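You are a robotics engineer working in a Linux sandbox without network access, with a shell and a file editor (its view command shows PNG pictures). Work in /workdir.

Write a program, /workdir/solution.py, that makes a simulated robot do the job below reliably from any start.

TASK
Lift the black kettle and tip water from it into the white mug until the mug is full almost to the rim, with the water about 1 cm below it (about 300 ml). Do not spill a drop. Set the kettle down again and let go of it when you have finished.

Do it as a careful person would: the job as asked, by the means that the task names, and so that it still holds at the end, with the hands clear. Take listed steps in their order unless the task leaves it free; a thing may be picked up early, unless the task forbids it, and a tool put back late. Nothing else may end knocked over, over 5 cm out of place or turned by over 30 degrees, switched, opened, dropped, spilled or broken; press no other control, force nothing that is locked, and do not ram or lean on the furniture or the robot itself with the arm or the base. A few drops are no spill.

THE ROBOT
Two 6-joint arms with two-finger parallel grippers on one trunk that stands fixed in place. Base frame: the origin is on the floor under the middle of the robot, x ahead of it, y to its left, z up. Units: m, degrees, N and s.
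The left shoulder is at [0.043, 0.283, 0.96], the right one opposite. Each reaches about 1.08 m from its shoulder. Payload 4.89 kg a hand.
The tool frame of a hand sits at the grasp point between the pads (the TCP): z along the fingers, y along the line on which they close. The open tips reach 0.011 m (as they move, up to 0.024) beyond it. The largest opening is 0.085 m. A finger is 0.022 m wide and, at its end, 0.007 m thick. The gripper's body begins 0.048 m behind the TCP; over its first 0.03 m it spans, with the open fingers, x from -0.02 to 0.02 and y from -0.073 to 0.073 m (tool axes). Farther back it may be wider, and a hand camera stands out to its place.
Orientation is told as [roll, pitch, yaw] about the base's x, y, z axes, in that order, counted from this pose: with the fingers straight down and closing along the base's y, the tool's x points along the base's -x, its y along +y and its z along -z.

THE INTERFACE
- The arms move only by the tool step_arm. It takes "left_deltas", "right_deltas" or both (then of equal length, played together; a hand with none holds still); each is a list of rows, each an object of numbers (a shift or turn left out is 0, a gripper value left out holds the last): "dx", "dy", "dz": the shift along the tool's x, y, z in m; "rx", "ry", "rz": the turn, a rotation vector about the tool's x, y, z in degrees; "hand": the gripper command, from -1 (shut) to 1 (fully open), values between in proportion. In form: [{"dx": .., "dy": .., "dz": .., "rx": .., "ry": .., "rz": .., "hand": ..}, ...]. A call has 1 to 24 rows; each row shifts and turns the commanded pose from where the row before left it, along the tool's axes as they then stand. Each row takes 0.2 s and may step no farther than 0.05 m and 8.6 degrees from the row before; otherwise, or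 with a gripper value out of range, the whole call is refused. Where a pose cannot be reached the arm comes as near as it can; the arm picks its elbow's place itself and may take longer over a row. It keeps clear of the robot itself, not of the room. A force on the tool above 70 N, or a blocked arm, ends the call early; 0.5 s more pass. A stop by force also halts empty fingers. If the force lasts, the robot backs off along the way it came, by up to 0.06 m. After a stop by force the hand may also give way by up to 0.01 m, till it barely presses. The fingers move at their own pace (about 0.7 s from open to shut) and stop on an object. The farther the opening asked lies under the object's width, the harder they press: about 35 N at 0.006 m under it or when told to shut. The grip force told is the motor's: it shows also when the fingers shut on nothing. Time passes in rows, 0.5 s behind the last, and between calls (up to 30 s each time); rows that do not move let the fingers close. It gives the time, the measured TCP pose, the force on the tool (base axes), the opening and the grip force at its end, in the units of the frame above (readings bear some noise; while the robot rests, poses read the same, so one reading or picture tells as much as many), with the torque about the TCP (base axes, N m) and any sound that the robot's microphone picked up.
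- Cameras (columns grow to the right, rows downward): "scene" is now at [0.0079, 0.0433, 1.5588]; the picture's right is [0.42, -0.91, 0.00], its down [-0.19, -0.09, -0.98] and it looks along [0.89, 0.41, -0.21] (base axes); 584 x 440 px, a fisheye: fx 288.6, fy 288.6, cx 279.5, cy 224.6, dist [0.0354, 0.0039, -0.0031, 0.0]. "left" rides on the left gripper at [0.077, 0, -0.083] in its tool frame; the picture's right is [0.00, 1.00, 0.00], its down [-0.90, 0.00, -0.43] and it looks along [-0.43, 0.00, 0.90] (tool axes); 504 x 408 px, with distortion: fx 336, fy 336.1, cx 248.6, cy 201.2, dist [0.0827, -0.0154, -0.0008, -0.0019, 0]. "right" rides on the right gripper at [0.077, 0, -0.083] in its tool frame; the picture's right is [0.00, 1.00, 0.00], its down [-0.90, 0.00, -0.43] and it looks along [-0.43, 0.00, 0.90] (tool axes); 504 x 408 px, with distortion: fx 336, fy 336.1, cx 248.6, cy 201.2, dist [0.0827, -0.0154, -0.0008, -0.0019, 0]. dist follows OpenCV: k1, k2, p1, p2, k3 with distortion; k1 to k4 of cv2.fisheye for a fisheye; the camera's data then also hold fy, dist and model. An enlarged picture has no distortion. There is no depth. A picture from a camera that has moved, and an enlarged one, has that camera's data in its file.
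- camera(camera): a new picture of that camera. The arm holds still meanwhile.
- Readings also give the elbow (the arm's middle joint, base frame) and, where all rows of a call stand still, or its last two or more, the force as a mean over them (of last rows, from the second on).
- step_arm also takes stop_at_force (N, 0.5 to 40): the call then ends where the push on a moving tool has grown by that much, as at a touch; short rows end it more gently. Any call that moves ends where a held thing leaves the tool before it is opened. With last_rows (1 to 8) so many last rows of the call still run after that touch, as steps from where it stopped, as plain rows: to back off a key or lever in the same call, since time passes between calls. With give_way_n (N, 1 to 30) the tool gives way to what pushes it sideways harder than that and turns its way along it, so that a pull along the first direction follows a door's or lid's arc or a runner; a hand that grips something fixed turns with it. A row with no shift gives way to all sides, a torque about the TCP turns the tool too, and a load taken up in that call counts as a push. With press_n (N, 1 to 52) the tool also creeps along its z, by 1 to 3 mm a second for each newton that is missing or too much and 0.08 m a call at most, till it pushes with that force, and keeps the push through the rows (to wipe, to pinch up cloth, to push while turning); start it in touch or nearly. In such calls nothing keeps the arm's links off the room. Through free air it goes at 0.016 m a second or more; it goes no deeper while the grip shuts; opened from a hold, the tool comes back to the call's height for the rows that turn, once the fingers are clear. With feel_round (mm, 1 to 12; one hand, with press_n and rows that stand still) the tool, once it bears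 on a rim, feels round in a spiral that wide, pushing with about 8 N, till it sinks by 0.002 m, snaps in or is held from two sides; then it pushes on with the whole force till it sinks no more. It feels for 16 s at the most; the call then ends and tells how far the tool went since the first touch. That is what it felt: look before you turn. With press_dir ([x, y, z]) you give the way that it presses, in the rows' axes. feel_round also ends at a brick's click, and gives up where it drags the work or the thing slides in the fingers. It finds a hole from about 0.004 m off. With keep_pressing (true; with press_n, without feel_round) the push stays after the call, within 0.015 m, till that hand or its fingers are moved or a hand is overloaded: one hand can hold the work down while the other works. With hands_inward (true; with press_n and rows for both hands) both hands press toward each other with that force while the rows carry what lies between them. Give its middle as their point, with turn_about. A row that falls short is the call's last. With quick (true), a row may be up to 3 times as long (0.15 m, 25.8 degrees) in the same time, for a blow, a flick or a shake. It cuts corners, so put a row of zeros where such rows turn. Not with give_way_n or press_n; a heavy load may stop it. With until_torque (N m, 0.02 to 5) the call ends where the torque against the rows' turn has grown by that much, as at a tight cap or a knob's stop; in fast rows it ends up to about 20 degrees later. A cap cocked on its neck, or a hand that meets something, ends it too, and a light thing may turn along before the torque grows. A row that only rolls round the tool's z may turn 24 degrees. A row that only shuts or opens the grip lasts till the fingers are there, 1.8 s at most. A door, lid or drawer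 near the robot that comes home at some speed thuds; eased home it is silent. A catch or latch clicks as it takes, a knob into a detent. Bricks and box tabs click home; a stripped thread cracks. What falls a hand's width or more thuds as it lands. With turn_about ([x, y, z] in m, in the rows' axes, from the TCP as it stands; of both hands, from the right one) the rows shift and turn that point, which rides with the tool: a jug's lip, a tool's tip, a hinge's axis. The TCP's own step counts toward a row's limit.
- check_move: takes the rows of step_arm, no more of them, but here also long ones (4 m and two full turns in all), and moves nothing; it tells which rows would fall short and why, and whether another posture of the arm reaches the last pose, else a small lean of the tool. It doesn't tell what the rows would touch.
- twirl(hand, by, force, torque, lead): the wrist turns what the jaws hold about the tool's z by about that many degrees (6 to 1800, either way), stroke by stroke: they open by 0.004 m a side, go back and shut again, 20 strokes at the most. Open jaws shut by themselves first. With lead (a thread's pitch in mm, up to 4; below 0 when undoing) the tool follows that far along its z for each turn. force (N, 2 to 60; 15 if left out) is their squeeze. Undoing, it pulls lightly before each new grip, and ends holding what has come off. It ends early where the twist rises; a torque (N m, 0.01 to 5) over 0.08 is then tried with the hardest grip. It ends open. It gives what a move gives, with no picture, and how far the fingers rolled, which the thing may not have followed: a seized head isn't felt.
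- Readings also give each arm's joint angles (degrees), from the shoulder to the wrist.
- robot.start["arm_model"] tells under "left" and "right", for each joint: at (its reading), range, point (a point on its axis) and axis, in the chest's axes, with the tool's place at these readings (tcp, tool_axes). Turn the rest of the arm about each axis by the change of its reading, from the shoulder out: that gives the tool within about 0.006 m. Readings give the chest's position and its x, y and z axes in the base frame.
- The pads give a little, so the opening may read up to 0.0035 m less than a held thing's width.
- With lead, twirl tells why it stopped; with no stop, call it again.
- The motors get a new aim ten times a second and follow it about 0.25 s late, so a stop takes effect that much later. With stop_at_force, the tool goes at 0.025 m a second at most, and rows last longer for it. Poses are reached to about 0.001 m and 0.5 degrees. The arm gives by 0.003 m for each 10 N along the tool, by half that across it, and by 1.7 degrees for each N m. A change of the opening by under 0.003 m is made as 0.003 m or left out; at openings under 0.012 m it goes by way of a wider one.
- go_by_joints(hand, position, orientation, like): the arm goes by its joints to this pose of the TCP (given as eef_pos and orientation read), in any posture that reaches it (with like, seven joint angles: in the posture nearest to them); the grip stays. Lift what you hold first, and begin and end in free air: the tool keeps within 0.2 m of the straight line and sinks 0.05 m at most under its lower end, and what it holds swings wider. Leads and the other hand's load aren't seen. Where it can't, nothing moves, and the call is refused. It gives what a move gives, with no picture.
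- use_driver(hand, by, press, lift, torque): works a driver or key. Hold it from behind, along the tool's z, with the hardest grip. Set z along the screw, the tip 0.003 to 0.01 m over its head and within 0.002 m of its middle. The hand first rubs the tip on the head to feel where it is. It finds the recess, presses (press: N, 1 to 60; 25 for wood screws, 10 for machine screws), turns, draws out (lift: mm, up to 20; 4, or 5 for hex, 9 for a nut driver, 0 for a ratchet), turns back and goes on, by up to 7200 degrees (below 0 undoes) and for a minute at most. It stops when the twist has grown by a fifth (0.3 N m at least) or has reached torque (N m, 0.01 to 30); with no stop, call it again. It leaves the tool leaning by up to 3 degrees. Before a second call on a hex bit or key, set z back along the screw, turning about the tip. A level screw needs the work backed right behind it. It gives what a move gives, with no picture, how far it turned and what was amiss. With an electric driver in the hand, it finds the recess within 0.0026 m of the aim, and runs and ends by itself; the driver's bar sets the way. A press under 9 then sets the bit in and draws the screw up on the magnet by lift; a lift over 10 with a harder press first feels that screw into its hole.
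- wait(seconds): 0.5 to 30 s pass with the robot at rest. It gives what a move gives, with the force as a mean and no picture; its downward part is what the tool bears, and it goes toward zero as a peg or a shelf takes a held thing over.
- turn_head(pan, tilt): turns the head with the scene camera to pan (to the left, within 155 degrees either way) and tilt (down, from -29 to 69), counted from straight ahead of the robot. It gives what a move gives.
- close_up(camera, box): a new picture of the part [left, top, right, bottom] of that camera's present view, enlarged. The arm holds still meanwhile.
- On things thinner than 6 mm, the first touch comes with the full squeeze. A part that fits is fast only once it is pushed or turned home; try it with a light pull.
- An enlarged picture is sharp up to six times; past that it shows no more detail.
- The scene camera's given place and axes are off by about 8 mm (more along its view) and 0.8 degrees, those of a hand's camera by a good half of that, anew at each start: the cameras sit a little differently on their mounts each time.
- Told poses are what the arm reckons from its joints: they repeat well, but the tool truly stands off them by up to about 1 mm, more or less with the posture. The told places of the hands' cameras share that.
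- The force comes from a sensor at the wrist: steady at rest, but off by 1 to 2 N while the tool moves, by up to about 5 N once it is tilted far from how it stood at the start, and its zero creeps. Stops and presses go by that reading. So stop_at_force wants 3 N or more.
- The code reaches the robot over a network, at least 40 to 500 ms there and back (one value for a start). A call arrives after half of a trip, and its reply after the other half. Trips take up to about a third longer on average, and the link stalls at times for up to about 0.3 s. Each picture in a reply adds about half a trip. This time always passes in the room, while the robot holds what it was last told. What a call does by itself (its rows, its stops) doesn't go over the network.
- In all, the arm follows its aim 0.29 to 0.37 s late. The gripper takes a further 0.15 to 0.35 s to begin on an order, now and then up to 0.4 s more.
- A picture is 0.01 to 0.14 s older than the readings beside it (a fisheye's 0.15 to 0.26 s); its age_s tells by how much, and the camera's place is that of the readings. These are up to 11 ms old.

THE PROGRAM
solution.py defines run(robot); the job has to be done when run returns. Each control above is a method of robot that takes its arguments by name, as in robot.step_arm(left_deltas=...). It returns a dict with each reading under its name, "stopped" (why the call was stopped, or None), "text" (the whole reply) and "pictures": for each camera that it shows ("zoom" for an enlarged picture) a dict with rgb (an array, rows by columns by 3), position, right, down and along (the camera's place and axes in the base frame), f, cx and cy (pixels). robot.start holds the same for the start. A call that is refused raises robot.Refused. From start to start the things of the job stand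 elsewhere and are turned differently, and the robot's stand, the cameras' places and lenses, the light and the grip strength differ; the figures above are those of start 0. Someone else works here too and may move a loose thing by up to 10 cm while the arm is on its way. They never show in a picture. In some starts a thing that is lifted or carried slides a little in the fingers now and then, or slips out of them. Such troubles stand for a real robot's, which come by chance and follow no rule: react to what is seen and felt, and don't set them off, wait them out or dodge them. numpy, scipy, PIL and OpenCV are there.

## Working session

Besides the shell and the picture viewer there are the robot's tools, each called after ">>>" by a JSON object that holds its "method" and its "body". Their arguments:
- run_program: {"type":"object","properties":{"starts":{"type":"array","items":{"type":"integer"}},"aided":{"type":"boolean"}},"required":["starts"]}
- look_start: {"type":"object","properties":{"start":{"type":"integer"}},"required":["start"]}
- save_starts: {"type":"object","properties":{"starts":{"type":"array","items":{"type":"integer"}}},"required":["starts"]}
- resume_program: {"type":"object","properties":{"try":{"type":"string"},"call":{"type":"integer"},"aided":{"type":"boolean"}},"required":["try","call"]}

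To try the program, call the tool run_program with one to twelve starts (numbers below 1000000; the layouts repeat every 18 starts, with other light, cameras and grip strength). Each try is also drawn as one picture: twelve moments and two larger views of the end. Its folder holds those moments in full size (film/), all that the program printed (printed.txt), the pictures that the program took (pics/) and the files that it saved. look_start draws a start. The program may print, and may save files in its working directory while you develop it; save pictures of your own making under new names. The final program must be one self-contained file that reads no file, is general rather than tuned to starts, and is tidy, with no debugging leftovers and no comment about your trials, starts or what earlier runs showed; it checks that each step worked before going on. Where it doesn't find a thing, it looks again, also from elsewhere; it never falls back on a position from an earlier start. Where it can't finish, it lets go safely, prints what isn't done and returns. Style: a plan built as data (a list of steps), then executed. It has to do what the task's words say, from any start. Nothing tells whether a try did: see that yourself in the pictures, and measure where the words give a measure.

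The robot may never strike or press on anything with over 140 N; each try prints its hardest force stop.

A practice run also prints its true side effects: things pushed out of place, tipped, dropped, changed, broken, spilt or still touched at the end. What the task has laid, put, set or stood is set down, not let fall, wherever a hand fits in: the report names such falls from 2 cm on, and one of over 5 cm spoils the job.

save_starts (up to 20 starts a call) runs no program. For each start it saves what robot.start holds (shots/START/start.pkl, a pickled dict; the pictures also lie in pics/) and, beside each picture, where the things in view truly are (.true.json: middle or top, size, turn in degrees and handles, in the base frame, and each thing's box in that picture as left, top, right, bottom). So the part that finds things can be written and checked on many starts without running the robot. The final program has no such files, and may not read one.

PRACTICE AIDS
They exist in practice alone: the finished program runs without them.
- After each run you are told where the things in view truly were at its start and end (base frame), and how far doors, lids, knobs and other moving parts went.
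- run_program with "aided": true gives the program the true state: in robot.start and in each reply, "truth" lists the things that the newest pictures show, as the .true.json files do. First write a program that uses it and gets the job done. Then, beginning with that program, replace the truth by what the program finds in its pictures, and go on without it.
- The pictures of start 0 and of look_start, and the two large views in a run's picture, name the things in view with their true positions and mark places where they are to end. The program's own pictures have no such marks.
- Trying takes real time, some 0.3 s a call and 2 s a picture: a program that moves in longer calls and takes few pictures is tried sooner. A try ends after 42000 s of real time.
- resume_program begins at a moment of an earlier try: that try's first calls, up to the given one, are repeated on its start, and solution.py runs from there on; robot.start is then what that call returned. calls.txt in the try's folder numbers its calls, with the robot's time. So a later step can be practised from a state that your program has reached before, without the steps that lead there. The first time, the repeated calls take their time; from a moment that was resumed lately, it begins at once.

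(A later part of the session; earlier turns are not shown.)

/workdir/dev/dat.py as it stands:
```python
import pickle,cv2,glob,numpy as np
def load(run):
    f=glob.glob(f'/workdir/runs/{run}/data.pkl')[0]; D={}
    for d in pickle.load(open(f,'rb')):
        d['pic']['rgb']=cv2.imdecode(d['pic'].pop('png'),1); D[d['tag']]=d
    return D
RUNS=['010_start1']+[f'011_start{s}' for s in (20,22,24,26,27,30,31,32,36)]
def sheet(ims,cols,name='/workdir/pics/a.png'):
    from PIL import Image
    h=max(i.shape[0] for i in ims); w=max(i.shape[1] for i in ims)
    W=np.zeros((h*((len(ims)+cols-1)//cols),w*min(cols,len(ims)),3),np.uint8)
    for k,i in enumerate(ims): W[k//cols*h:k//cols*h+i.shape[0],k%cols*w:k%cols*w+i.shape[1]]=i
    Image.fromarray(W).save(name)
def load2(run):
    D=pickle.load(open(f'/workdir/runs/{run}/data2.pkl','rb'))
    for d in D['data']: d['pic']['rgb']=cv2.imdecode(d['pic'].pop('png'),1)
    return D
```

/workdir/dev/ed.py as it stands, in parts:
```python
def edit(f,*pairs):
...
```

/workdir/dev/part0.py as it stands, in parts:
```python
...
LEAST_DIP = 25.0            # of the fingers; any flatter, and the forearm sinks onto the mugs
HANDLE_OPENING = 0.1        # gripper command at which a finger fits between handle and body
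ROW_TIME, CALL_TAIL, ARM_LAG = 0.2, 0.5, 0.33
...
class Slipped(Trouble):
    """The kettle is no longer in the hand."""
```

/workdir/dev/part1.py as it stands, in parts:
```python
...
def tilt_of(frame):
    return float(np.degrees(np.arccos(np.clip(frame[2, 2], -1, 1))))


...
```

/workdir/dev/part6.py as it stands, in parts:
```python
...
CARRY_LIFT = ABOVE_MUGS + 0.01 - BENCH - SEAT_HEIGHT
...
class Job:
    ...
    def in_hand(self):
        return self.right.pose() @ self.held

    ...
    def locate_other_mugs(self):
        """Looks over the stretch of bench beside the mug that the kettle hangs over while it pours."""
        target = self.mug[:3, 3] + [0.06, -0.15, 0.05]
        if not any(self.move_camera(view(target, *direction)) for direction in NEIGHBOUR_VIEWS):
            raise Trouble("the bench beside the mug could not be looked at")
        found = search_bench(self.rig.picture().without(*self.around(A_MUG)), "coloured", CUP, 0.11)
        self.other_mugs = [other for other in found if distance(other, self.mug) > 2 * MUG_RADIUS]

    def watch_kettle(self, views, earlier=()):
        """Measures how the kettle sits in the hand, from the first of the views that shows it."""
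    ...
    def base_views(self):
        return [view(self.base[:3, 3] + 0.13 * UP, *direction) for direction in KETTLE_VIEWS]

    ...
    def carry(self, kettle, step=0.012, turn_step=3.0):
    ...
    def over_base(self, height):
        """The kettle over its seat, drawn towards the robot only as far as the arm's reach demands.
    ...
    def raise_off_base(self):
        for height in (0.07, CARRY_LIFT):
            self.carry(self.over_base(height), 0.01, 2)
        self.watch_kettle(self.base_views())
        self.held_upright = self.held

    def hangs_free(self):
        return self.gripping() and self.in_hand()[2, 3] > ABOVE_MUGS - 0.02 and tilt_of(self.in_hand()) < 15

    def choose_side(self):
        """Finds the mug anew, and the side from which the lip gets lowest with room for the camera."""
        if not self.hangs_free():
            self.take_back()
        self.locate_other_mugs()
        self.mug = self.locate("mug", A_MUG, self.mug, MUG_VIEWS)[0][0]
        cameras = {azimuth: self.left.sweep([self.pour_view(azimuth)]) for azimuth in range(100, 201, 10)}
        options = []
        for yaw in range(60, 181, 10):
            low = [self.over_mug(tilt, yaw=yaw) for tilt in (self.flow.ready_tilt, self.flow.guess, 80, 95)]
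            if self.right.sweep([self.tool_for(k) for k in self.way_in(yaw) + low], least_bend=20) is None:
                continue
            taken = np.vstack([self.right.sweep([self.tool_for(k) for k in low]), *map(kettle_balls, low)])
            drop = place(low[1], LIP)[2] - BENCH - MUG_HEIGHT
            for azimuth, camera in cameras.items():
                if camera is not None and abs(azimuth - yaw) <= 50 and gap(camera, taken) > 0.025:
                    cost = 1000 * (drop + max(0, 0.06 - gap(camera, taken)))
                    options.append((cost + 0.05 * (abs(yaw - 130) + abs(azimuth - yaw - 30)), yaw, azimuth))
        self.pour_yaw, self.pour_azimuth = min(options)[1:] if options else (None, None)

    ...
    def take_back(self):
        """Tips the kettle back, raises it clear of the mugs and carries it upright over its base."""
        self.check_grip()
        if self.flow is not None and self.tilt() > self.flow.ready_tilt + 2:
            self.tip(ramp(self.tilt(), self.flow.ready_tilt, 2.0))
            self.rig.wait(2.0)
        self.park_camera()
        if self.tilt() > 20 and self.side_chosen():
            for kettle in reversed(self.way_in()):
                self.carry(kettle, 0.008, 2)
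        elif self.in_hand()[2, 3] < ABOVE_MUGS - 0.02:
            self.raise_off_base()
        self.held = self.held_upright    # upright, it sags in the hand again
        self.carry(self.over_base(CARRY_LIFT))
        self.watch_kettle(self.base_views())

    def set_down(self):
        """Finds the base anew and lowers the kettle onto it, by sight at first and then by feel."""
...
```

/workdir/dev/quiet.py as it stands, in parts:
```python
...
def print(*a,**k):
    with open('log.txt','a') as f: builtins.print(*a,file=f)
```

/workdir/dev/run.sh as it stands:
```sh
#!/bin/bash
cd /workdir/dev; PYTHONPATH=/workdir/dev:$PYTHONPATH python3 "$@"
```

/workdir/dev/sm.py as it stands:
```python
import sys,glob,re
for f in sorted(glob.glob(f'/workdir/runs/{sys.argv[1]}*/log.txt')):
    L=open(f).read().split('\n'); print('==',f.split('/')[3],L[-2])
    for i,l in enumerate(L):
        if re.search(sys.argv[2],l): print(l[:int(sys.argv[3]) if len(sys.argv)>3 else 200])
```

```bash
cd /workdir/dev; cat ed.py | head -30; cat > e.py <<'E'
from ed import edit
edit('part6.py',
("""            self.carry(self.over_base(height), 0.01, 2)
        self.watch_kettle(self.base_views())
        self.held_upright = self.held
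""","""            self.carry(self.over_base(height), 0.01, 2)
        self.watch_upright()

    def watch_upright(self):
        self.watch_kettle(self.base_views())
        self.held_upright = self.held
"""),
("""        if not self.hangs_free():
            self.take_back()
        self.locate_other_mugs()
""","""        if not self.hangs_free():
            self.take_back()
            if tilt_of(self.in_hand()) > MOST_LEAN:
                self.set_down()
                raise Slipped("the kettle has turned in the fingers")
        self.locate_other_mugs()
"""),
("""        self.carry(self.over_base(CARRY_LIFT))
        self.watch_kettle(self.base_views())
""","""        self.carry(self.over_base(CARRY_LIFT))
        self.watch_upright()
"""))
edit('part0.py',
("HANDLE_OPENING =","MOST_LEAN = 7.0             # a kettle that hangs more askew goes on turning and needs a new grip\nHANDLE_OPENING ="),
('"""The kettle is no longer in the hand."""','"""The kettle no longer sits in the hand as it should."""'))
E
python3 e.py; cat build.sh; ./build.sh wet
```

```text
def edit(f,*pairs):
    f='/workdir/dev/'+f; s=open(f).read()
    for p in pairs:
        if len(p)==2:
            a,b=p; assert s.count(a)==1,(f,s.count(a),a); s=s.replace(a,b)
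        else:
            a,e,b=p; i=s.index(a); j=s.index(e,i); s=s[:i]+b+s[j:]
    open(f,'w').write(s)
#!/bin/bash
# build.sh final | dry | wet
cd /workdir/dev; cat part[0-7].py > ../solution.py
case $1 in
 dry) cat hooks.py >> ../solution.py; echo "DRY=True" >> ../solution.py;;
 wet) cat hooks.py >> ../solution.py; echo "DRY=False" >> ../solution.py;;
esac
[ -n "$2" ] && cat $2 >> ../solution.py
cd ..; python3 -m pyflakes solution.py 2>/dev/null; python3 -m py_compile solution.py; wc -l solution.py
1262 solution.py
```

>>> {"method": "run_program", "body": {"starts": [200,210,217,205]}}

```text
start 200: the program ran to its end; ended at 162 s after 100 calls; force stops 0; side effects: none; picture: runs/020_start200/film.png
truly, at the start (base frame, m): kettle middle [1.03, 0.027, 0.994], turned -90.0 degrees; mug middle [0.775, 0.016, 0.927], turned -55.0 degrees; microwave power dial middle [0.62, 0.347, 1.074], turned to 180.0 degrees (shut 0.0, open 180.0); microwave timer dial middle [0.62, 0.347, 0.977], turned to -0.0 degrees (shut 0.0, open 300.0)
truly, at the end (base frame, m): kettle middle [1.037, 0.027, 0.994], turned -86.0 degrees; mug middle [0.775, 0.016, 0.927], turned -55.0 degrees; microwave power dial middle [0.62, 0.347, 1.074], turned to 180.0 degrees (shut 0.0, open 180.0); microwave timer dial middle [0.62, 0.347, 0.977], turned to -0.0 degrees (shut 0.0, open 300.0); microwave door middle [0.648, 0.576, 1.021], turned to 0.0 degrees (shut 0.0, open 100.0)
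truly, parts that move: microwave power dial turns from 0 (shut) to 180 (open) degrees: 180 at the start, 180 to 180 on the way, 180 at the end; microwave timer dial turns from 0 (shut) to 300 (open) degrees: -0 at the start, -0 to -0 on the way, -0 at the end; microwave door turns from 0 (shut) to 100 (open) degrees: 0 at the start, 0 to 0 on the way, 0 at the end; kettle lid turns from 0 (shut) to 82 (open) degrees: -0 at the start, -0 to -0 on the way, -0 at the end; kettle switch turns from 0 (shut) to 14 (open) degrees: 0 at the start, 0 to 0 on the way, 0 at the end; microwave turntable turns from 0 (shut) to 90 (open) degrees: 0 at the start, 0 to 0 on the way, 0 at the end; worktop joint sample loose half slides from 0 (shut) to 6 (open) mm: -0 at the start, -0 to -0 on the way, -0 at the end
Could not take the hands clear: the right arm did not arrive: it fell short
Done: the water stands 10 mm under the rim.

start 210: the program ran to its end; ended at 195 s after 100 calls; force stops 0; side effects: none; picture: runs/020_start210/film.png
truly, at the start (base frame, m): kettle middle [1.03, 0.077, 0.994], turned -90.0 degrees; mug middle [0.688, 0.048, 0.927], turned -153.0 degrees; microwave power dial middle [0.62, 0.397, 1.074], turned to 180.0 degrees (shut 0.0, open 180.0); microwave timer dial middle [0.62, 0.397, 0.977], turned to -0.0 degrees (shut 0.0, open 300.0)
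truly, at the end (base frame, m): kettle middle [1.037, 0.078, 0.994], turned -85.0 degrees; mug middle [0.688, 0.048, 0.927], turned -153.0 degrees; microwave power dial middle [0.62, 0.397, 1.074], turned to 180.0 degrees (shut 0.0, open 180.0); microwave timer dial middle [0.62, 0.397, 0.977], turned to -0.0 degrees (shut 0.0, open 300.0)
truly, parts that move: microwave power dial turns from 0 (shut) to 180 (open) degrees: 180 at the start, 180 to 180 on the way, 180 at the end; microwave timer dial turns from 0 (shut) to 300 (open) degrees: -0 at the start, -0 to -0 on the way, -0 at the end; kettle switch turns from 0 (shut) to 14 (open) degrees: 0 at the start, 0 to 0 on the way, 0 at the end; kettle lid turns from 0 (shut) to 82 (open) degrees: -0 at the start, -0 to -0 on the way, -0 at the end; microwave turntable turns from 0 (shut) to 90 (open) degrees: 0 at the start, 0 to 0 on the way, 0 at the end; microwave door turns from 0 (shut) to 100 (open) degrees: 0 at the start, 0 to 0 on the way, 0 at the end
Could not take the hands clear: the right arm did not arrive: it fell short
Done: the water stands 10 mm under the rim.

start 217: the program ran to its end; ended at 156 s after 106 calls; force stops 0; side effects: none; picture: runs/020_start217/film.png
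truly, at the start (base frame, m): kettle middle [1.03, 0.077, 0.994], turned -90.0 degrees; mug middle [0.792, 0.141, 0.927], turned 17.0 degrees; microwave power dial middle [0.62, 0.397, 1.074], turned to 180.0 degrees (shut 0.0, open 180.0); microwave timer dial middle [0.62, 0.397, 0.977], turned to -0.0 degrees (shut 0.0, open 300.0)
truly, at the end (base frame, m): kettle middle [1.035, 0.077, 0.994], turned -83.0 degrees; mug middle [0.792, 0.141, 0.927], turned 17.0 degrees; microwave power dial middle [0.62, 0.397, 1.074], turned to 180.0 degrees (shut 0.0, open 180.0); microwave timer dial middle [0.62, 0.397, 0.977], turned to -0.0 degrees (shut 0.0, open 300.0)
truly, parts that move: microwave power dial turns from 0 (shut) to 180 (open) degrees: 180 at the start, 180 to 180 on the way, 180 at the end; microwave timer dial turns from 0 (shut) to 300 (open) degrees: -0 at the start, -0 to -0 on the way, -0 at the end; microwave door turns from 0 (shut) to 100 (open) degrees: 0 at the start, 0 to 0 on the way, 0 at the end; kettle lid turns from 0 (shut) to 82 (open) degrees: -0 at the start, -0 to -0 on the way, -0 at the end; kettle switch turns from 0 (shut) to 14 (open) degrees: 0 at the start, 0 to 0 on the way, 0 at the end; microwave turntable turns from 0 (shut) to 90 (open) degrees: 0 at the start, 0 to 0 on the way, 0 at the end
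Could not set the kettle on its base: the check failed
Done: the water stands 10 mm under the rim.

start 205: the program ran to its end; ended at 152 s after 97 calls; force stops 0; side effects: none; picture: runs/020_start205/film.png
truly, at the start (base frame, m): kettle middle [0.98, 0.027, 0.994], turned -90.0 degrees; mug middle [0.714, 0.131, 0.927], turned 165.0 degrees; microwave power dial middle [0.57, 0.347, 1.074], turned to 180.0 degrees (shut 0.0, open 180.0); microwave timer dial middle [0.57, 0.347, 0.977], turned to -0.0 degrees (shut 0.0, open 300.0)
truly, at the end (base frame, m): kettle middle [0.983, 0.026, 0.994], turned -87.0 degrees; mug middle [0.714, 0.131, 0.927], turned 165.0 degrees; microwave power dial middle [0.57, 0.347, 1.074], turned to 180.0 degrees (shut 0.0, open 180.0); microwave timer dial middle [0.57, 0.347, 0.977], turned to -0.0 degrees (shut 0.0, open 300.0); microwave door middle [0.598, 0.576, 1.021], turned to 0.0 degrees (shut 0.0, open 100.0)
truly, parts that move: microwave power dial turns from 0 (shut) to 180 (open) degrees: 180 at the start, 180 to 180 on the way, 180 at the end; microwave timer dial turns from 0 (shut) to 300 (open) degrees: -0 at the start, -0 to -0 on the way, -0 at the end; microwave door turns from 0 (shut) to 100 (open) degrees: 0 at the start, 0 to 0 on the way, 0 at the end; kettle lid turns from 0 (shut) to 82 (open) degrees: -0 at the start, -0 to -0 on the way, -0 at the end; kettle switch turns from 0 (shut) to 14 (open) degrees: 0 at the start, 0 to 0 on the way, 0 at the end; worktop joint sample loose half slides from 0 (shut) to 6 (open) mm: -0 at the start, -0 to -0 on the way, -0 at the end
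Done: the water stands 10 mm under the rim.
```

```bash
cd /workdir/dev; cut -c1-230 ../runs/020_start200/log.txt; python3 sm.py 020 'follow|TROUBLE|felt|TEXT' 260; cat w6.py
```

```text
STEP survey 0.0
   support [0.86, 0.54, 0.53, 0.7, 0.69, 0.69, 0.34, 0.52, 0.56, 0.36, 0.36, 0.3, 0.44]
   mug [0.7572 0.0276] kettle foot [1.0225 0.0525 0.896 ] y89.3 t0.0 r0.0 lip [1.0234 0.1305 1.092 ] mount [0. 0. 0. 0. 0. 0.]
STEP measure 5.4
   inspect 0.05 (130, 48, 0.39) (array([0.7626, 0.0304]), 0.0)
   inspect 0.05 (180, 45, 0.38) (array([0.764 , 0.0281]), 0.0)
   inspect 0.1 (165, 30, 0.45) (array([1.0292, 0.0548]), 89.5)
   inspect 0.1 (135, 32, 0.42) (array([1.028 , 0.0565]), 89.6)
   support [0.93, 0.96, 0.91, 0.94, 0.79, 0.9, 0.78, 0.86]
   mug [0.7665 0.0311] kettle foot [1.0312 0.0582 0.896 ] y90.0 t0.0 r0.0 lip [1.0312 0.1362 1.092 ] mount [ 0.0009 -0.0021  0.0016 -0.1765  0.3365 -0.1931]
STEP take 17.6
   inspect 0.1 (165, 30, 0.45) (array([1.0309, 0.0583]), 89.9)
   inspect 0.1 (165, 30, 0.45) (array([1.0308, 0.0582]), 90.0)
   support [0.84, 0.89, 0.79, 0.89]
STEP lift 37.5
   load 13.93
   watch foot [1.0254 0.0366 0.926 ] y100.4 t6.8 r2.9 lip [1.017  0.1373 1.1112] | true None w 0.0316 21.7 dip 30.0 [ 22.1 100.3]
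   watch foot [1.0205 0.0502 1.012 ] y95.1 t2.5 r2.2 lip [1.0202 0.1371 1.2043] | true None w 0.0332 22.1 dip 27.7 [ 16.2 104.8]
   support [0.91, 0.85]
   guess 70.72
STEP choose 50.5
   others [[0.8, -0.196], [1.185, -0.539], [0.737, -0.266], [1.024, -0.553], [1.171, -0.455]] true []
   inspect 0.05 (130, 48, 0.39) (array([0.7655, 0.032 ]), 0.0)
   support [0.96, 0.96]
   yaw 150 170 mug [0.7655 0.032 ]
STEP bring 54.9
   watch foot [ 0.9165 -0.0539  1.0771] y149.8 t42.2 r-0.2 lip [0.7524 0.0407 1.1701] | true None w 0.0228 21.8 dip 11.8 [61.9 61.6]
   watch mug [0.7647 0.031  0.8828] []
   support [0.93, 0.95]
STEP aim 70.7
   watch foot [ 0.9521 -0.0785  0.9788] y150.2 t54.4 r0.6 lip [0.7756 0.0252 1.0296] | true None w 0.0228 22.2 dip 7.2 [70.7 63.2]
   watch foot [ 0.9521 -0.0785  0.9788] y150.5 t54.3 r0.9 lip [0.7754 0.025  1.0296] | true None w 0.0228 22.1 dip 7.1 [70.5 63.3]
   watch mug [0.7655 0.0315 0.8823] []
   support [0.91, 0.83, 0.94]
   mug [0.7655 0.0315 0.8823] depth None
STEP pour 79.4
   tip 82.00..84.10 [55.0, 56.3, 57.7, 59.0, 60.4, 61.7, 63.0, 64.4, 65.7] F [  2.1  -0.7 -16.5] 22.0
   see t 84.24 None onset 70.72 (guess 70.72) true None
   tip 84.50..87.60 [65.7, 66.3, 66.9, 67.5, 68.1, 68.7, 69.3, 69.9, 70.5, 71.1, 71.7, 72.3, 72.9, 73.5] F [  2.3  -1.3 -16.9] 21.9
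   see t 87.69 None onset 70.72 (guess 70.72) true None
   tip 88.20..89.70 [73.5, 74.1, 74.7, 75.3, 75.9, 76.5] F [  2.2  -1.2 -16.8] 21.5
   see t 89.86 0.074 onset 70.88 (guess 70.72) true None
   tip 90.20..91.70 [76.5, 77.1, 77.7, 78.3, 78.9, 79.5] F [  2.2  -1.3 -16.3] 21.8
   see t 91.84 0.056 onset 70.68 (guess 70.72) true None
   tip 92.20..93.70 [79.5, 80.1, 80.7, 81.3, 81.9, 82.5] F [  2.   -1.6 -15.6] 21.8
   see t 93.85 0.037000000000000005 onset 70.68 (guess 70.72) true None
   tip 94.20..95.70 [82.5, 83.1, 83.7, 84.3, 84.8, 84.8] F [  2.3  -1.8 -14.6] 21.7
   see t 95.85 0.0205 onset 70.88 (guess 70.72) true None
   tip 96.20..99.30 [84.8, 85.0, 85.0, 85.0, 85.0, 85.0, 83.0, 81.0, 79.0, 77.0, 75.0, 73.0, 71.0, 69.0] F [  1.7  -1.  -14.2] 21.9
   see t 100.90 0.010499999999999999 onset 70.96 (guess 70.72) true None
   support []
   mug [0.7655 0.0315 0.8823] depth 0.010499999999999999
STEP take back 100.9
   tip 101.60..103.50 [69.0, 67.0, 65.0, 63.0, 61.0, 59.0, 57.0, 55.0] F [  1.3  -0.8 -13.8] 21.6
   watch foot [1.0332 0.0666 1.0229] y89.3 t-2.3 r3.3 lip [1.0452 0.1367 1.2215] | true None w 0.0284 21.6 dip 25.6 [ 17.5 105.7]
   support [0.82]
STEP set down 127.6
   inspect 0.01 (165, 39, 0.5) (array([1.0303, 0.0588]), -0.0)
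   watch foot [1.0264 0.0571 0.9554] y93.5 t0.5 r3.0 lip [1.0319 0.1374 1.1504] | true None w 0.0284 21.6 dip 25.0 [ 30.2 102.4]
   watch foot [1.0279 0.0593 0.9159] y93.2 t-0.1 r3.1 lip [1.0343 0.1374 1.1117] | true None w 0.0284 22.0 dip 24.9 [ 33.2 102.7]
   follow right stopped in row 12 (right hand): the force on the tool changed by as much as was asked; the commanded pose now  goal [ 1.0294 -0.0628  1.0188] at [ 1.0309 -0.0627  1.0426] [ 15.6  66.4  34.7 165.7 102.   15.5]
   felt True F [ 1.2  0.7 -9.5] -1.38 joints [ 15.6  66.4  34.7 165.7 102.   15.5]
   watch foot [1.034  0.0619 0.8982] y92.0 t-1.3 r1.8 lip [1.0377 0.1357 1.0958] | true None w 0.0284 21.6 dip 24.8 [ 34.7 102. ]
   support [0.93, 0.88, 0.88, 0.88, 0.84]
   base [1.0303 0.0588]
STEP let go 141.8
   load -0.27
   support []
STEP withdraw 156.0
   follow right it fell short goal [ 0.33 -0.4   1.27] at [ 0.328  -0.3939  1.2759] [-23.4 -29.5  90.8  61.5  90.9 -23.2]
   TROUBLE the right arm did not arrive: it fell short
   support []
STEP withdraw 161.3
   support []
END 162.3
== 020_start200 END 162.3
   follow right stopped in row 12 (right hand): the force on the tool changed by as much as was asked; the commanded pose now  goal [ 1.0294 -0.0628  1.0188] at [ 1.0309 -0.0627  1.0426] [ 15.6  66.4  34.7 165.7 102.   15.5]
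   felt True F [ 1.2  0.7 -9.5] -1.38 joints [ 15.6  66.4  34.7 165.7 102.   15.5]
   follow right it fell short goal [ 0.33 -0.4   1.27] at [ 0.328  -0.3939  1.2759] [-23.4 -29.5  90.8  61.5  90.9 -23.2]
   TROUBLE the right arm did not arrive: it fell short
== 020_start205 END 152.3
   follow right stopped in row 12 (right hand): the force on the tool changed by as much as was asked; the commanded pose now  goal [ 0.9791 -0.0615  1.022 ] at [ 0.9783 -0.0633  1.0465] [ 18.7  59.3  48.3 170.9 112.2   7.9]
   felt True F [-2.4  1.5 -6.6] -0.23 joints [ 18.7  59.3  48.3 170.9 112.2   7.9]
== 020_start210 END 195.2
   follow right stopped in row 12 (right hand): the force on the tool changed by as much as was asked; the commanded pose now  goal [ 1.0289 -0.0133  1.0202] at [ 1.0298 -0.0132  1.0435] [ 19.1  72.5  22.2 158.9 105.8  13.3]
   felt True F [ 0.4  0.6 -8.4] -0.79 joints [ 19.1  72.5  22.2 158.9 105.8  13.3]
   follow right it fell short goal [ 0.33 -0.4   1.27] at [ 0.3294 -0.3949  1.2749] [-23.6 -29.4  91.   61.8  90.7 -23.3]
   TROUBLE the right arm did not arrive: it fell short
== 020_start217 END 156.4
   follow right stopped in row 12 (right hand): the force on the tool changed by as much as was asked; the commanded pose now  goal [ 1.03   -0.0103  1.0217] at [ 1.0294 -0.0103  1.0439] [ 18.7  71.8  23.8 160.6 103.7  10.6]
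   felt True F [ 1.7 -2.1 -9.3] -1.28 joints [ 18.7  71.8  23.8 160.6 103.7  10.6]
   follow right stopped in row 11 (right hand): the force on the tool changed by as much as was asked; the commanded pose now  goal [ 1.0298 -0.0126  1.0202] at [ 1.0294 -0.0125  1.0454] [ 18.7  71.6  24.1 160.3 103.9  11.1]
   felt True F [  1.2  -2.9 -10.7] -1.28 joints [ 18.7  71.6  24.1 160.3 103.9  11.1]
import sys
from dat import *
ims=[]
for r in sys.argv[1:]:
    P=[d for d in load2(r)['data'] if d['step']=='pour']
    for i in (0,3,len(P)-3,len(P)-1): ims.append(cv2.resize(P[i]['pic']['rgb'][::-1,::-1],None,fx=0.75,fy=0.75,interpolation=cv2.INTER_AREA))
sheet(ims,4)
```

View /workdir/runs/020_start200/film.png

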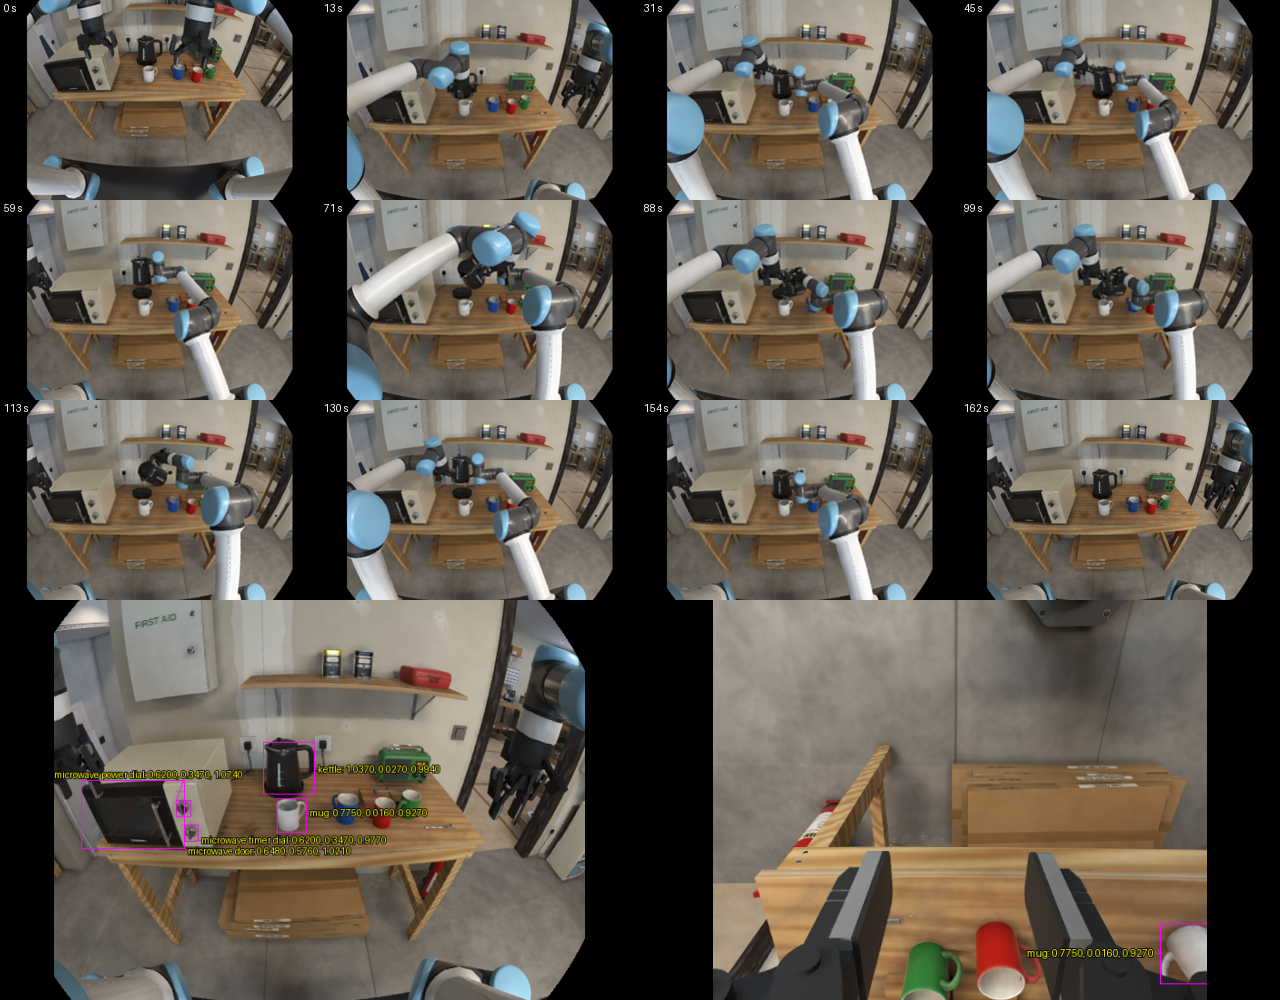

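```bash
cd /workdir/dev; cat dat.py; ./run.sh w6.py 020_start200 020_start205 020_start210 020_start217; sed -n '/STEP take back/,$p' ../runs/020_start217/log.txt | cut -c1-200;  sed -n '/STEP pour/,/STEP take back/p' ../runs/020_start210/log.txt | cut -c1-200; grep STEP ../runs/020_start210/log.txt
```

```text
import pickle,cv2,glob,numpy as np
def load(run):
    f=glob.glob(f'/workdir/runs/{run}/data.pkl')[0]; D={}
    for d in pickle.load(open(f,'rb')):
        d['pic']['rgb']=cv2.imdecode(d['pic'].pop('png'),1); D[d['tag']]=d
    return D
RUNS=['010_start1']+[f'011_start{s}' for s in (20,22,24,26,27,30,31,32,36)]
def sheet(ims,cols,name='/workdir/pics/a.png'):
    from PIL import Image
    h=max(i.shape[0] for i in ims); w=max(i.shape[1] for i in ims)
    W=np.zeros((h*((len(ims)+cols-1)//cols),w*min(cols,len(ims)),3),np.uint8)
    for k,i in enumerate(ims): W[k//cols*h:k//cols*h+i.shape[0],k%cols*w:k%cols*w+i.shape[1]]=i
    Image.fromarray(W).save(name)
def load2(run):
    D=pickle.load(open(f'/workdir/runs/{run}/data2.pkl','rb'))
    for d in D['data']: d['pic']['rgb']=cv2.imdecode(d['pic'].pop('png'),1)
    return D
STEP take back 94.5
   tip 94.70..96.80 [69.7, 67.9, 66.0, 64.2, 62.3, 60.5, 58.7, 56.8, 55.0] F [  2.7  -2.4 -13.5] 23.4
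   watch foot [1.0039 0.1187 1.0257] y88.8 t-2.9 r3.9 lip [1.0187 0.1863 1.225 ] | true None w 0.026 23.8 dip 24.8 [ 19.5 109.4]
   support [0.84]
STEP set down 117.5
   inspect 0.01 (165, 39, 0.5) (array([1.0289, 0.1085]), -0.0)
   watch foot [1.0249 0.1082 0.9567] y93.2 t0.3 r3.7 lip [1.0331 0.1878 1.1519] | true None w 0.0264 23.6 dip 24.7 [ 14.3 104.9]
   watch foot [1.0234 0.1091 0.9169] y93.6 t0.1 r3.9 lip [1.0318 0.1881 1.1123] | true None w 0.0264 23.9 dip 24.9 [ 21.1 104.2]
   follow right stopped in row 12 (right hand): the force on the tool changed by as much as was asked; the commanded pose now  goal [ 1.03   -0.0103  1.0217] at [ 1.0294 -0.0103  1.0439] [ 18.7  71.8 
   felt True F [ 1.7 -2.1 -9.3] -1.28 joints [ 18.7  71.8  23.8 160.6 103.7  10.6]
   watch foot [1.0343 0.1139 0.898 ] y91.7 t-1.3 r1.4 lip [1.037  0.1875 1.0956] | true None w 0.026 23.8 dip 24.4 [ 23.8 103.7]
   support [0.91, 0.9, 0.89, 0.91, 0.89]
   base [1.0289 0.1085]
STEP set down 130.6
   watch foot [1.0185 0.1051 0.9541] y94.6 t1.2 r4.3 lip [1.0265 0.1881 1.1478] | true None w 0.0264 24.5 dip 25.6 [ 17.7 103.2]
   watch foot [1.0257 0.1062 0.9149] y92.8 t0.9 r4.3 lip [1.0365 0.1879 1.1091] | true None w 0.0264 24.1 dip 25.7 [ 19.4 104.6]
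   follow right stopped in row 11 (right hand): the force on the tool changed by as much as was asked; the commanded pose now  goal [ 1.0298 -0.0126  1.0202] at [ 1.0294 -0.0125  1.0454] [ 18.7  71.6 
   felt True F [  1.2  -2.9 -10.7] -1.28 joints [ 18.7  71.6  24.1 160.3 103.9  11.1]
   watch foot [1.0312 0.1105 0.8986] y92.0 t-0.8 r2.3 lip [1.0365 0.1859 1.0956] | true None w 0.0264 24.1 dip 24.6 [ 24.1 103.9]
   support [0.88, 0.93, 0.89]
   base [1.0289 0.1085]
STEP let go 138.9
   load -0.79
   support []
STEP withdraw 152.3
   support []
END 156.4
STEP pour 97.8
   tip 101.70..103.80 [55.0, 56.3, 57.7, 59.0, 60.4, 61.7, 63.0, 64.4, 65.7] F [  3.3   3.5 -13.8] 23.4
   see t 103.89 None onset 70.71 (guess 70.71) true None
   tip 105.00..108.10 [65.7, 66.3, 66.9, 67.5, 68.1, 68.7, 69.3, 69.9, 70.5, 71.1, 71.7, 72.3, 72.9, 73.5] F [  3.2   3.6 -14.3] 23.9
   see t 108.42 None onset 70.71 (guess 70.71) true None
   tip 109.30..110.80 [73.5, 74.1, 74.7, 75.3, 75.9, 76.5] F [  3.5   3.8 -13.6] 23.3
   see t 111.13 None onset 70.83 (guess 70.71) true None
   tip 112.00..113.50 [76.5, 77.1, 77.7, 78.3, 78.9, 79.5] F [  3.3   3.8 -13. ] 23.8
   see t 113.84 0.056 onset 71.19 (guess 70.71) true None
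   tip 114.70..116.20 [79.5, 80.1, 80.7, 81.3, 81.9, 82.5] F [  3.1   3.7 -12.2] 23.9
   see t 116.53 0.035 onset 70.99 (guess 70.71) true None
   tip 117.40..118.30 [82.5, 83.1, 83.7] F [  3.6   3.8 -11.8] 24.0
   see t 118.64 0.022500000000000003 onset 70.99 (guess 70.71) true None
   tip 119.50..123.00 [83.7, 84.3, 84.9, 85.1, 85.1, 85.1, 85.1, 85.1, 83.1, 81.1, 79.1, 77.1, 75.1, 73.1, 71.1, 69.1] F [  2.4   3.6 -11. ] 23.5
   see t 124.90 0.009500000000000001 onset 70.87 (guess 70.71) true None
   support []
   mug [0.7036 0.0544 0.8823] depth 0.009500000000000001
STEP take back 124.9
STEP survey 0.0
STEP measure 6.1
STEP take 22.8
STEP lift 47.8
STEP choose 62.2
STEP bring 68.3
STEP aim 86.4
STEP pour 97.8
STEP take back 124.9
STEP set down 154.2
STEP let go 171.9
STEP withdraw 188.1
STEP withdraw 193.9
```

View /workdir/pics/a.png

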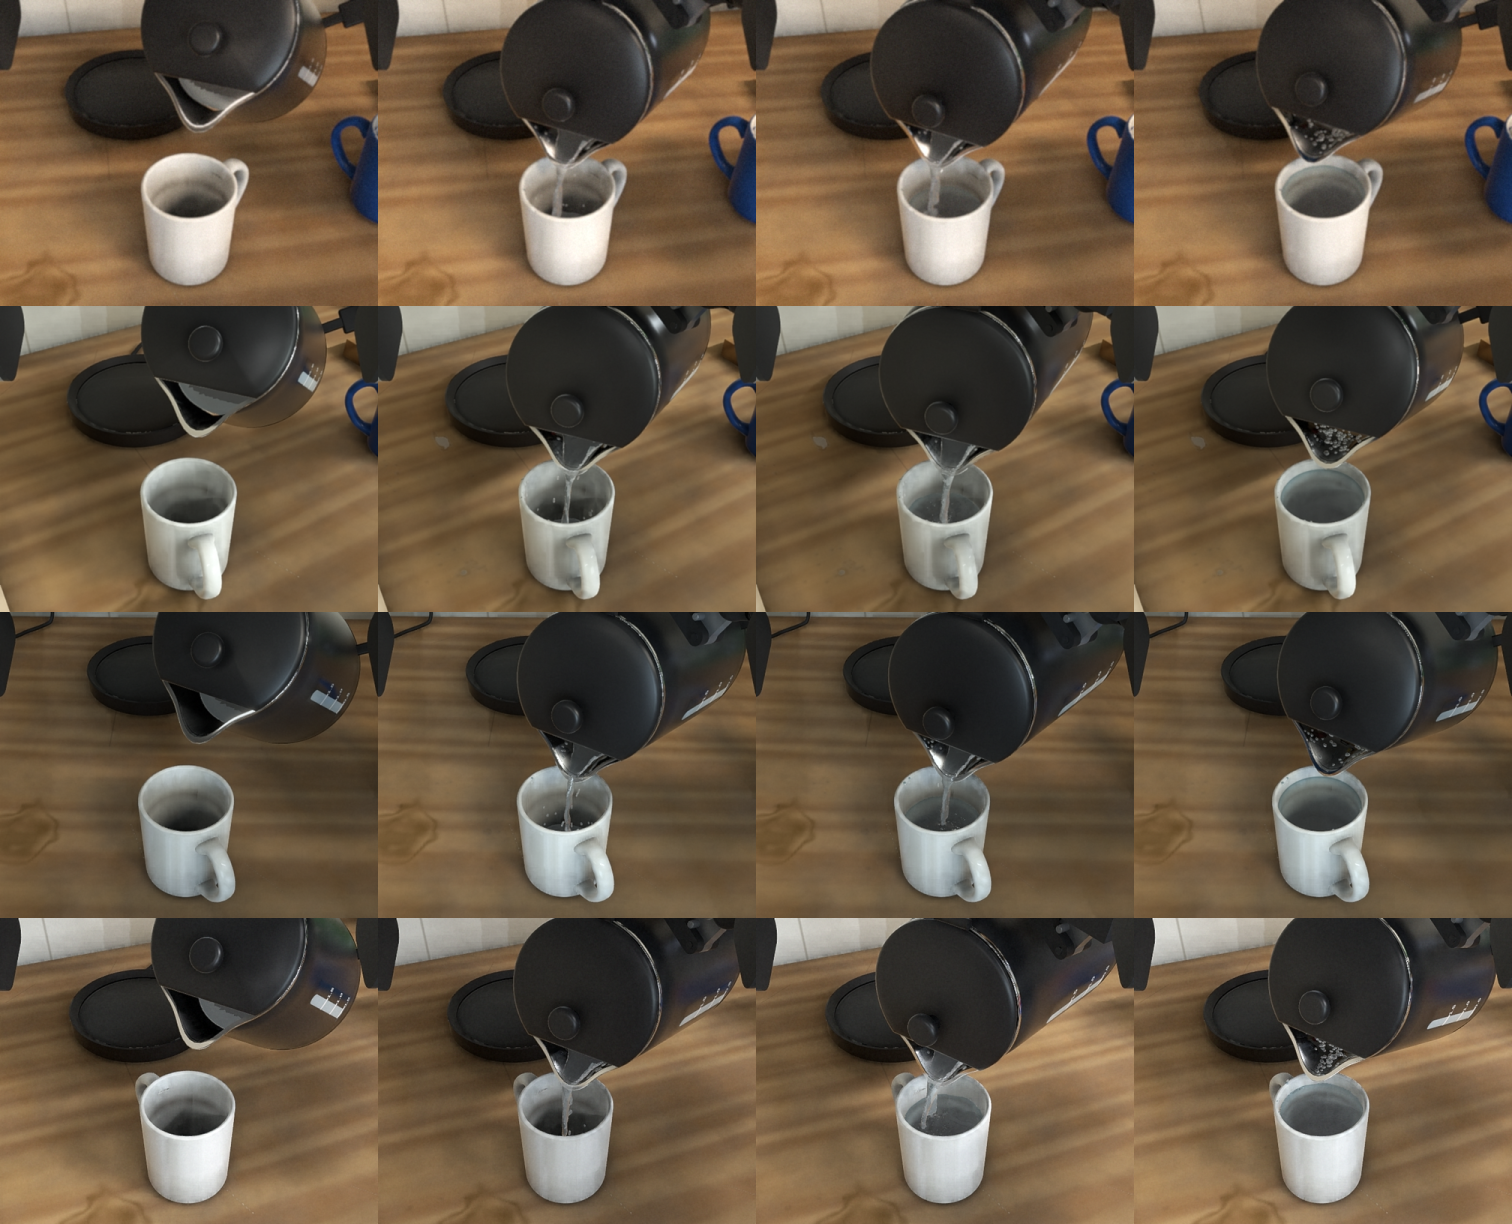

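```bash
cd /workdir/dev; cat > z2.py <<'E'
import sys
from dat import *
P=[d for d in load2(sys.argv[1])['data'] if d['step']=='pour']
ims=[(255*(P[i]['pic']['rgb'][::-1,::-1]/255)**0.7).astype(np.uint8) for i in range(len(P))]
print(len(P),ims[0].shape)
sheet(ims,3)
E
./run.sh z2.py 020_start205;  sed -n '/STEP pour/,/STEP take back/p' ../runs/020_start205/log.txt | cut -c1-200
```

```text
8 (408, 504, 3)
STEP pour 75.8
   tip 78.60..80.70 [55.0, 56.3, 57.7, 59.0, 60.3, 61.7, 63.0, 64.3, 65.7] F [ -1.1   2.5 -14.2] 31.2
   see t 80.83 None onset 70.65 (guess 70.65) true None
   tip 81.20..84.30 [65.7, 66.3, 66.9, 67.5, 68.1, 68.7, 69.3, 69.9, 70.5, 71.1, 71.7, 72.3, 72.9, 73.5] F [ -0.9   1.9 -14.3] 31.0
   see t 84.42 None onset 70.65 (guess 70.65) true None
   tip 84.80..86.30 [73.5, 74.1, 74.7, 75.3, 75.9, 76.5] F [ -1.1   2.3 -14.2] 30.8
   see t 86.44 None onset 70.65 (guess 70.65) true None
   tip 86.80..88.30 [76.5, 77.1, 77.7, 78.3, 78.9, 79.5] F [ -1.    2.6 -13.3] 30.9
   see t 88.44 0.059000000000000004 onset 71.05 (guess 70.65) true None
   tip 89.00..90.50 [79.5, 80.1, 80.7, 81.3, 81.9, 82.5] F [ -0.8   2.1 -12.1] 30.7
   see t 90.72 0.0395 onset 71.17 (guess 70.65) true None
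   tip 91.00..92.50 [82.5, 83.1, 83.7, 84.3, 84.9, 85.3] F [ -1.1   2.3 -11.7] 31.2
   see t 92.63 0.0195 onset 70.97 (guess 70.65) true None
   tip 93.00..95.90 [85.1, 85.1, 85.1, 85.1, 85.1, 83.1, 81.1, 79.1, 77.1, 75.1, 73.1, 71.1, 69.1] F [ -1.4   2.8 -11.7] 30.7
   see t 97.50 0.009500000000000001 onset 70.81 (guess 70.65) true None
   support []
   mug [0.7323 0.1273 0.882 ] depth 0.009500000000000001
STEP take back 97.5
```

View /workdir/pics/a.png

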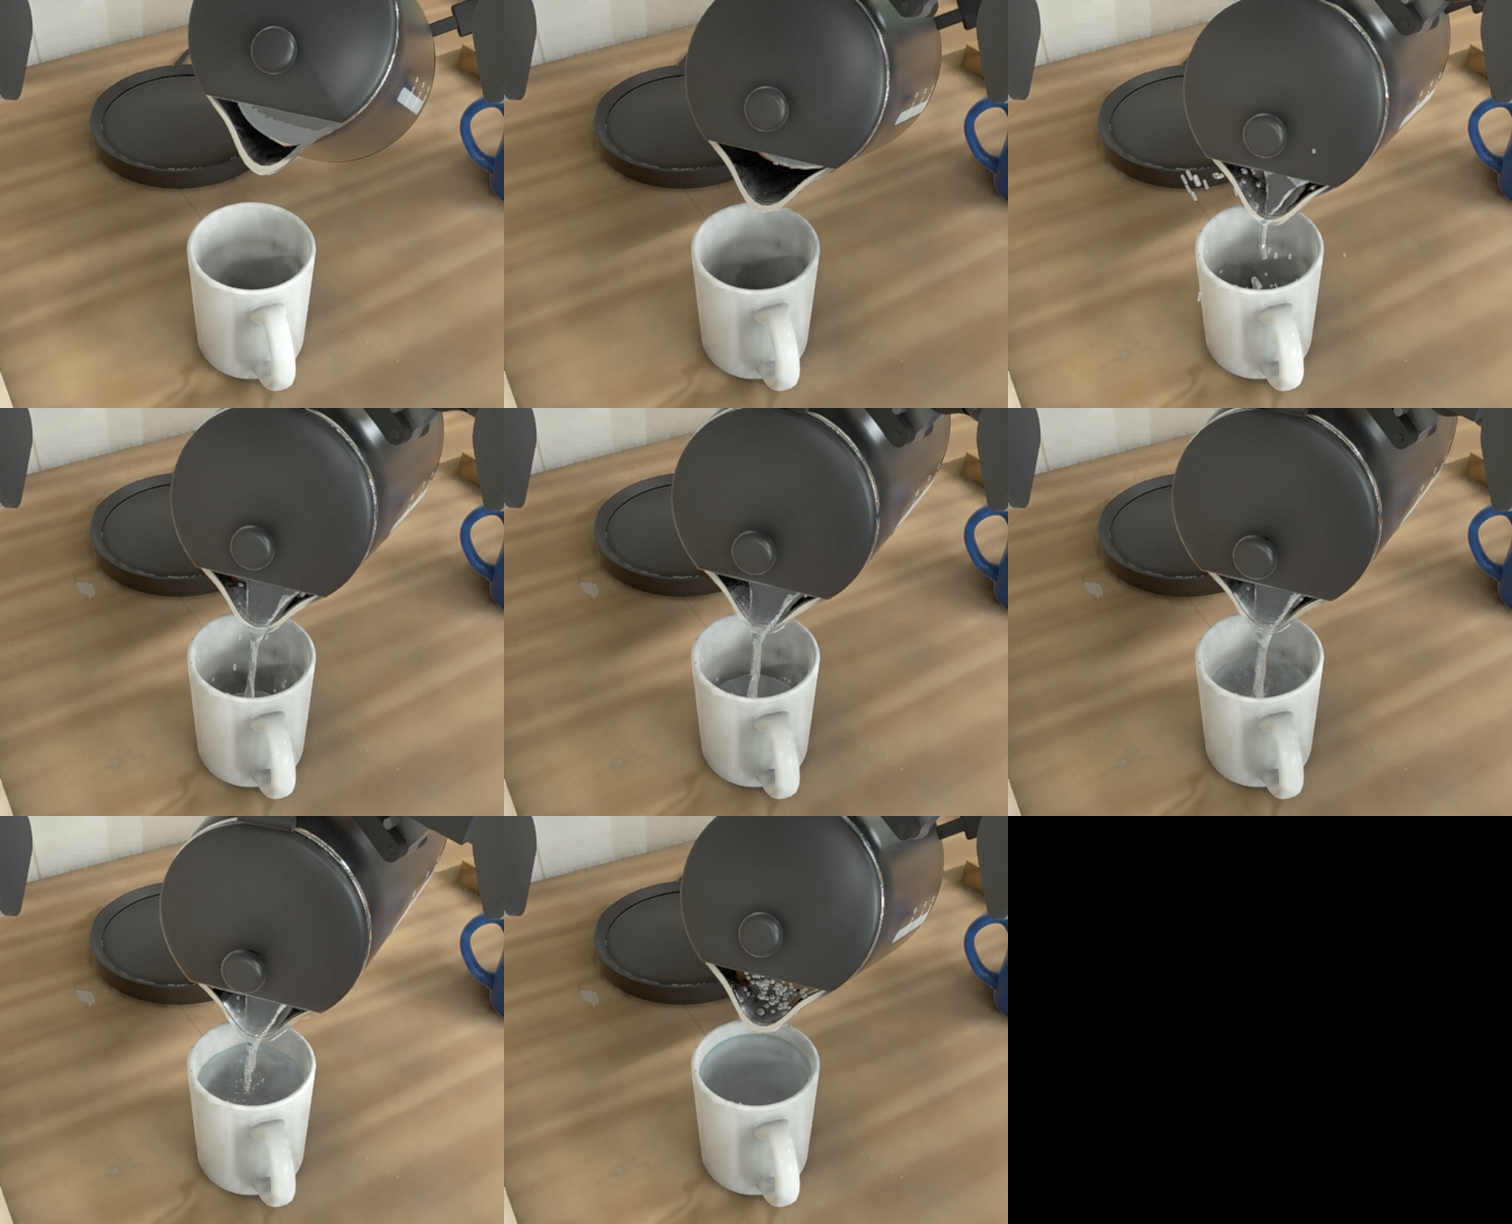

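```bash
cd /workdir/dev; ls ../runs; cat > z3.py <<'E'
import sys
from dat import *
ims=[]
for r in sys.argv[1:]:
    P=[d for d in load2(r)['data'] if d['step']=='pour']
    a,b=[cv2.GaussianBlur(P[i]['pic']['rgb'][::-1,::-1].astype(np.float32),(0,0),1.2) for i in (1,-1)]
    b*=np.median(a/(b+1e-3),axis=(0,1))
    d=np.clip(128+5*(b-a),0,255).astype(np.uint8)
    ims+=[cv2.resize(x,None,fx=0.75,fy=0.75,interpolation=cv2.INTER_AREA) for x in ((255*(P[2]['pic']['rgb'][::-1,::-1]/255)**0.7).astype(np.uint8),d)]
sheet(ims,4)
E
./run.sh z3.py $(ls ../runs | grep -E '^(013|020)')
```

```text
002_start8
003_start0
004_start0
005_start0
005_start3
005_start4
005_start5
006_start0
007_start0
008_start0
009_start1
009_start2
009_start6
009_start7
009_start8
009_start9
010_start1
011_start20
011_start22
011_start24
011_start26
011_start27
011_start30
011_start31
011_start32
011_start36
012_start37
013_start37
013_start38
013_start42
013_start45
014_start100
014_start101
014_start102
014_start103
014_start104
014_start105
014_start106
014_start107
014_start108
014_start109
014_start110
014_start111
015_start102
015_start109
015_start112
015_start113
015_start114
015_start115
015_start116
015_start117
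015_start120
015_start127
016_start102
017_start102
018_start102
018_start109
018_start120
018_start127
018_start138
018_start145
018_start156
018_start163
019_start103
019_start114
019_start120
019_start121
020_start200
020_start205
020_start210
020_start217
```

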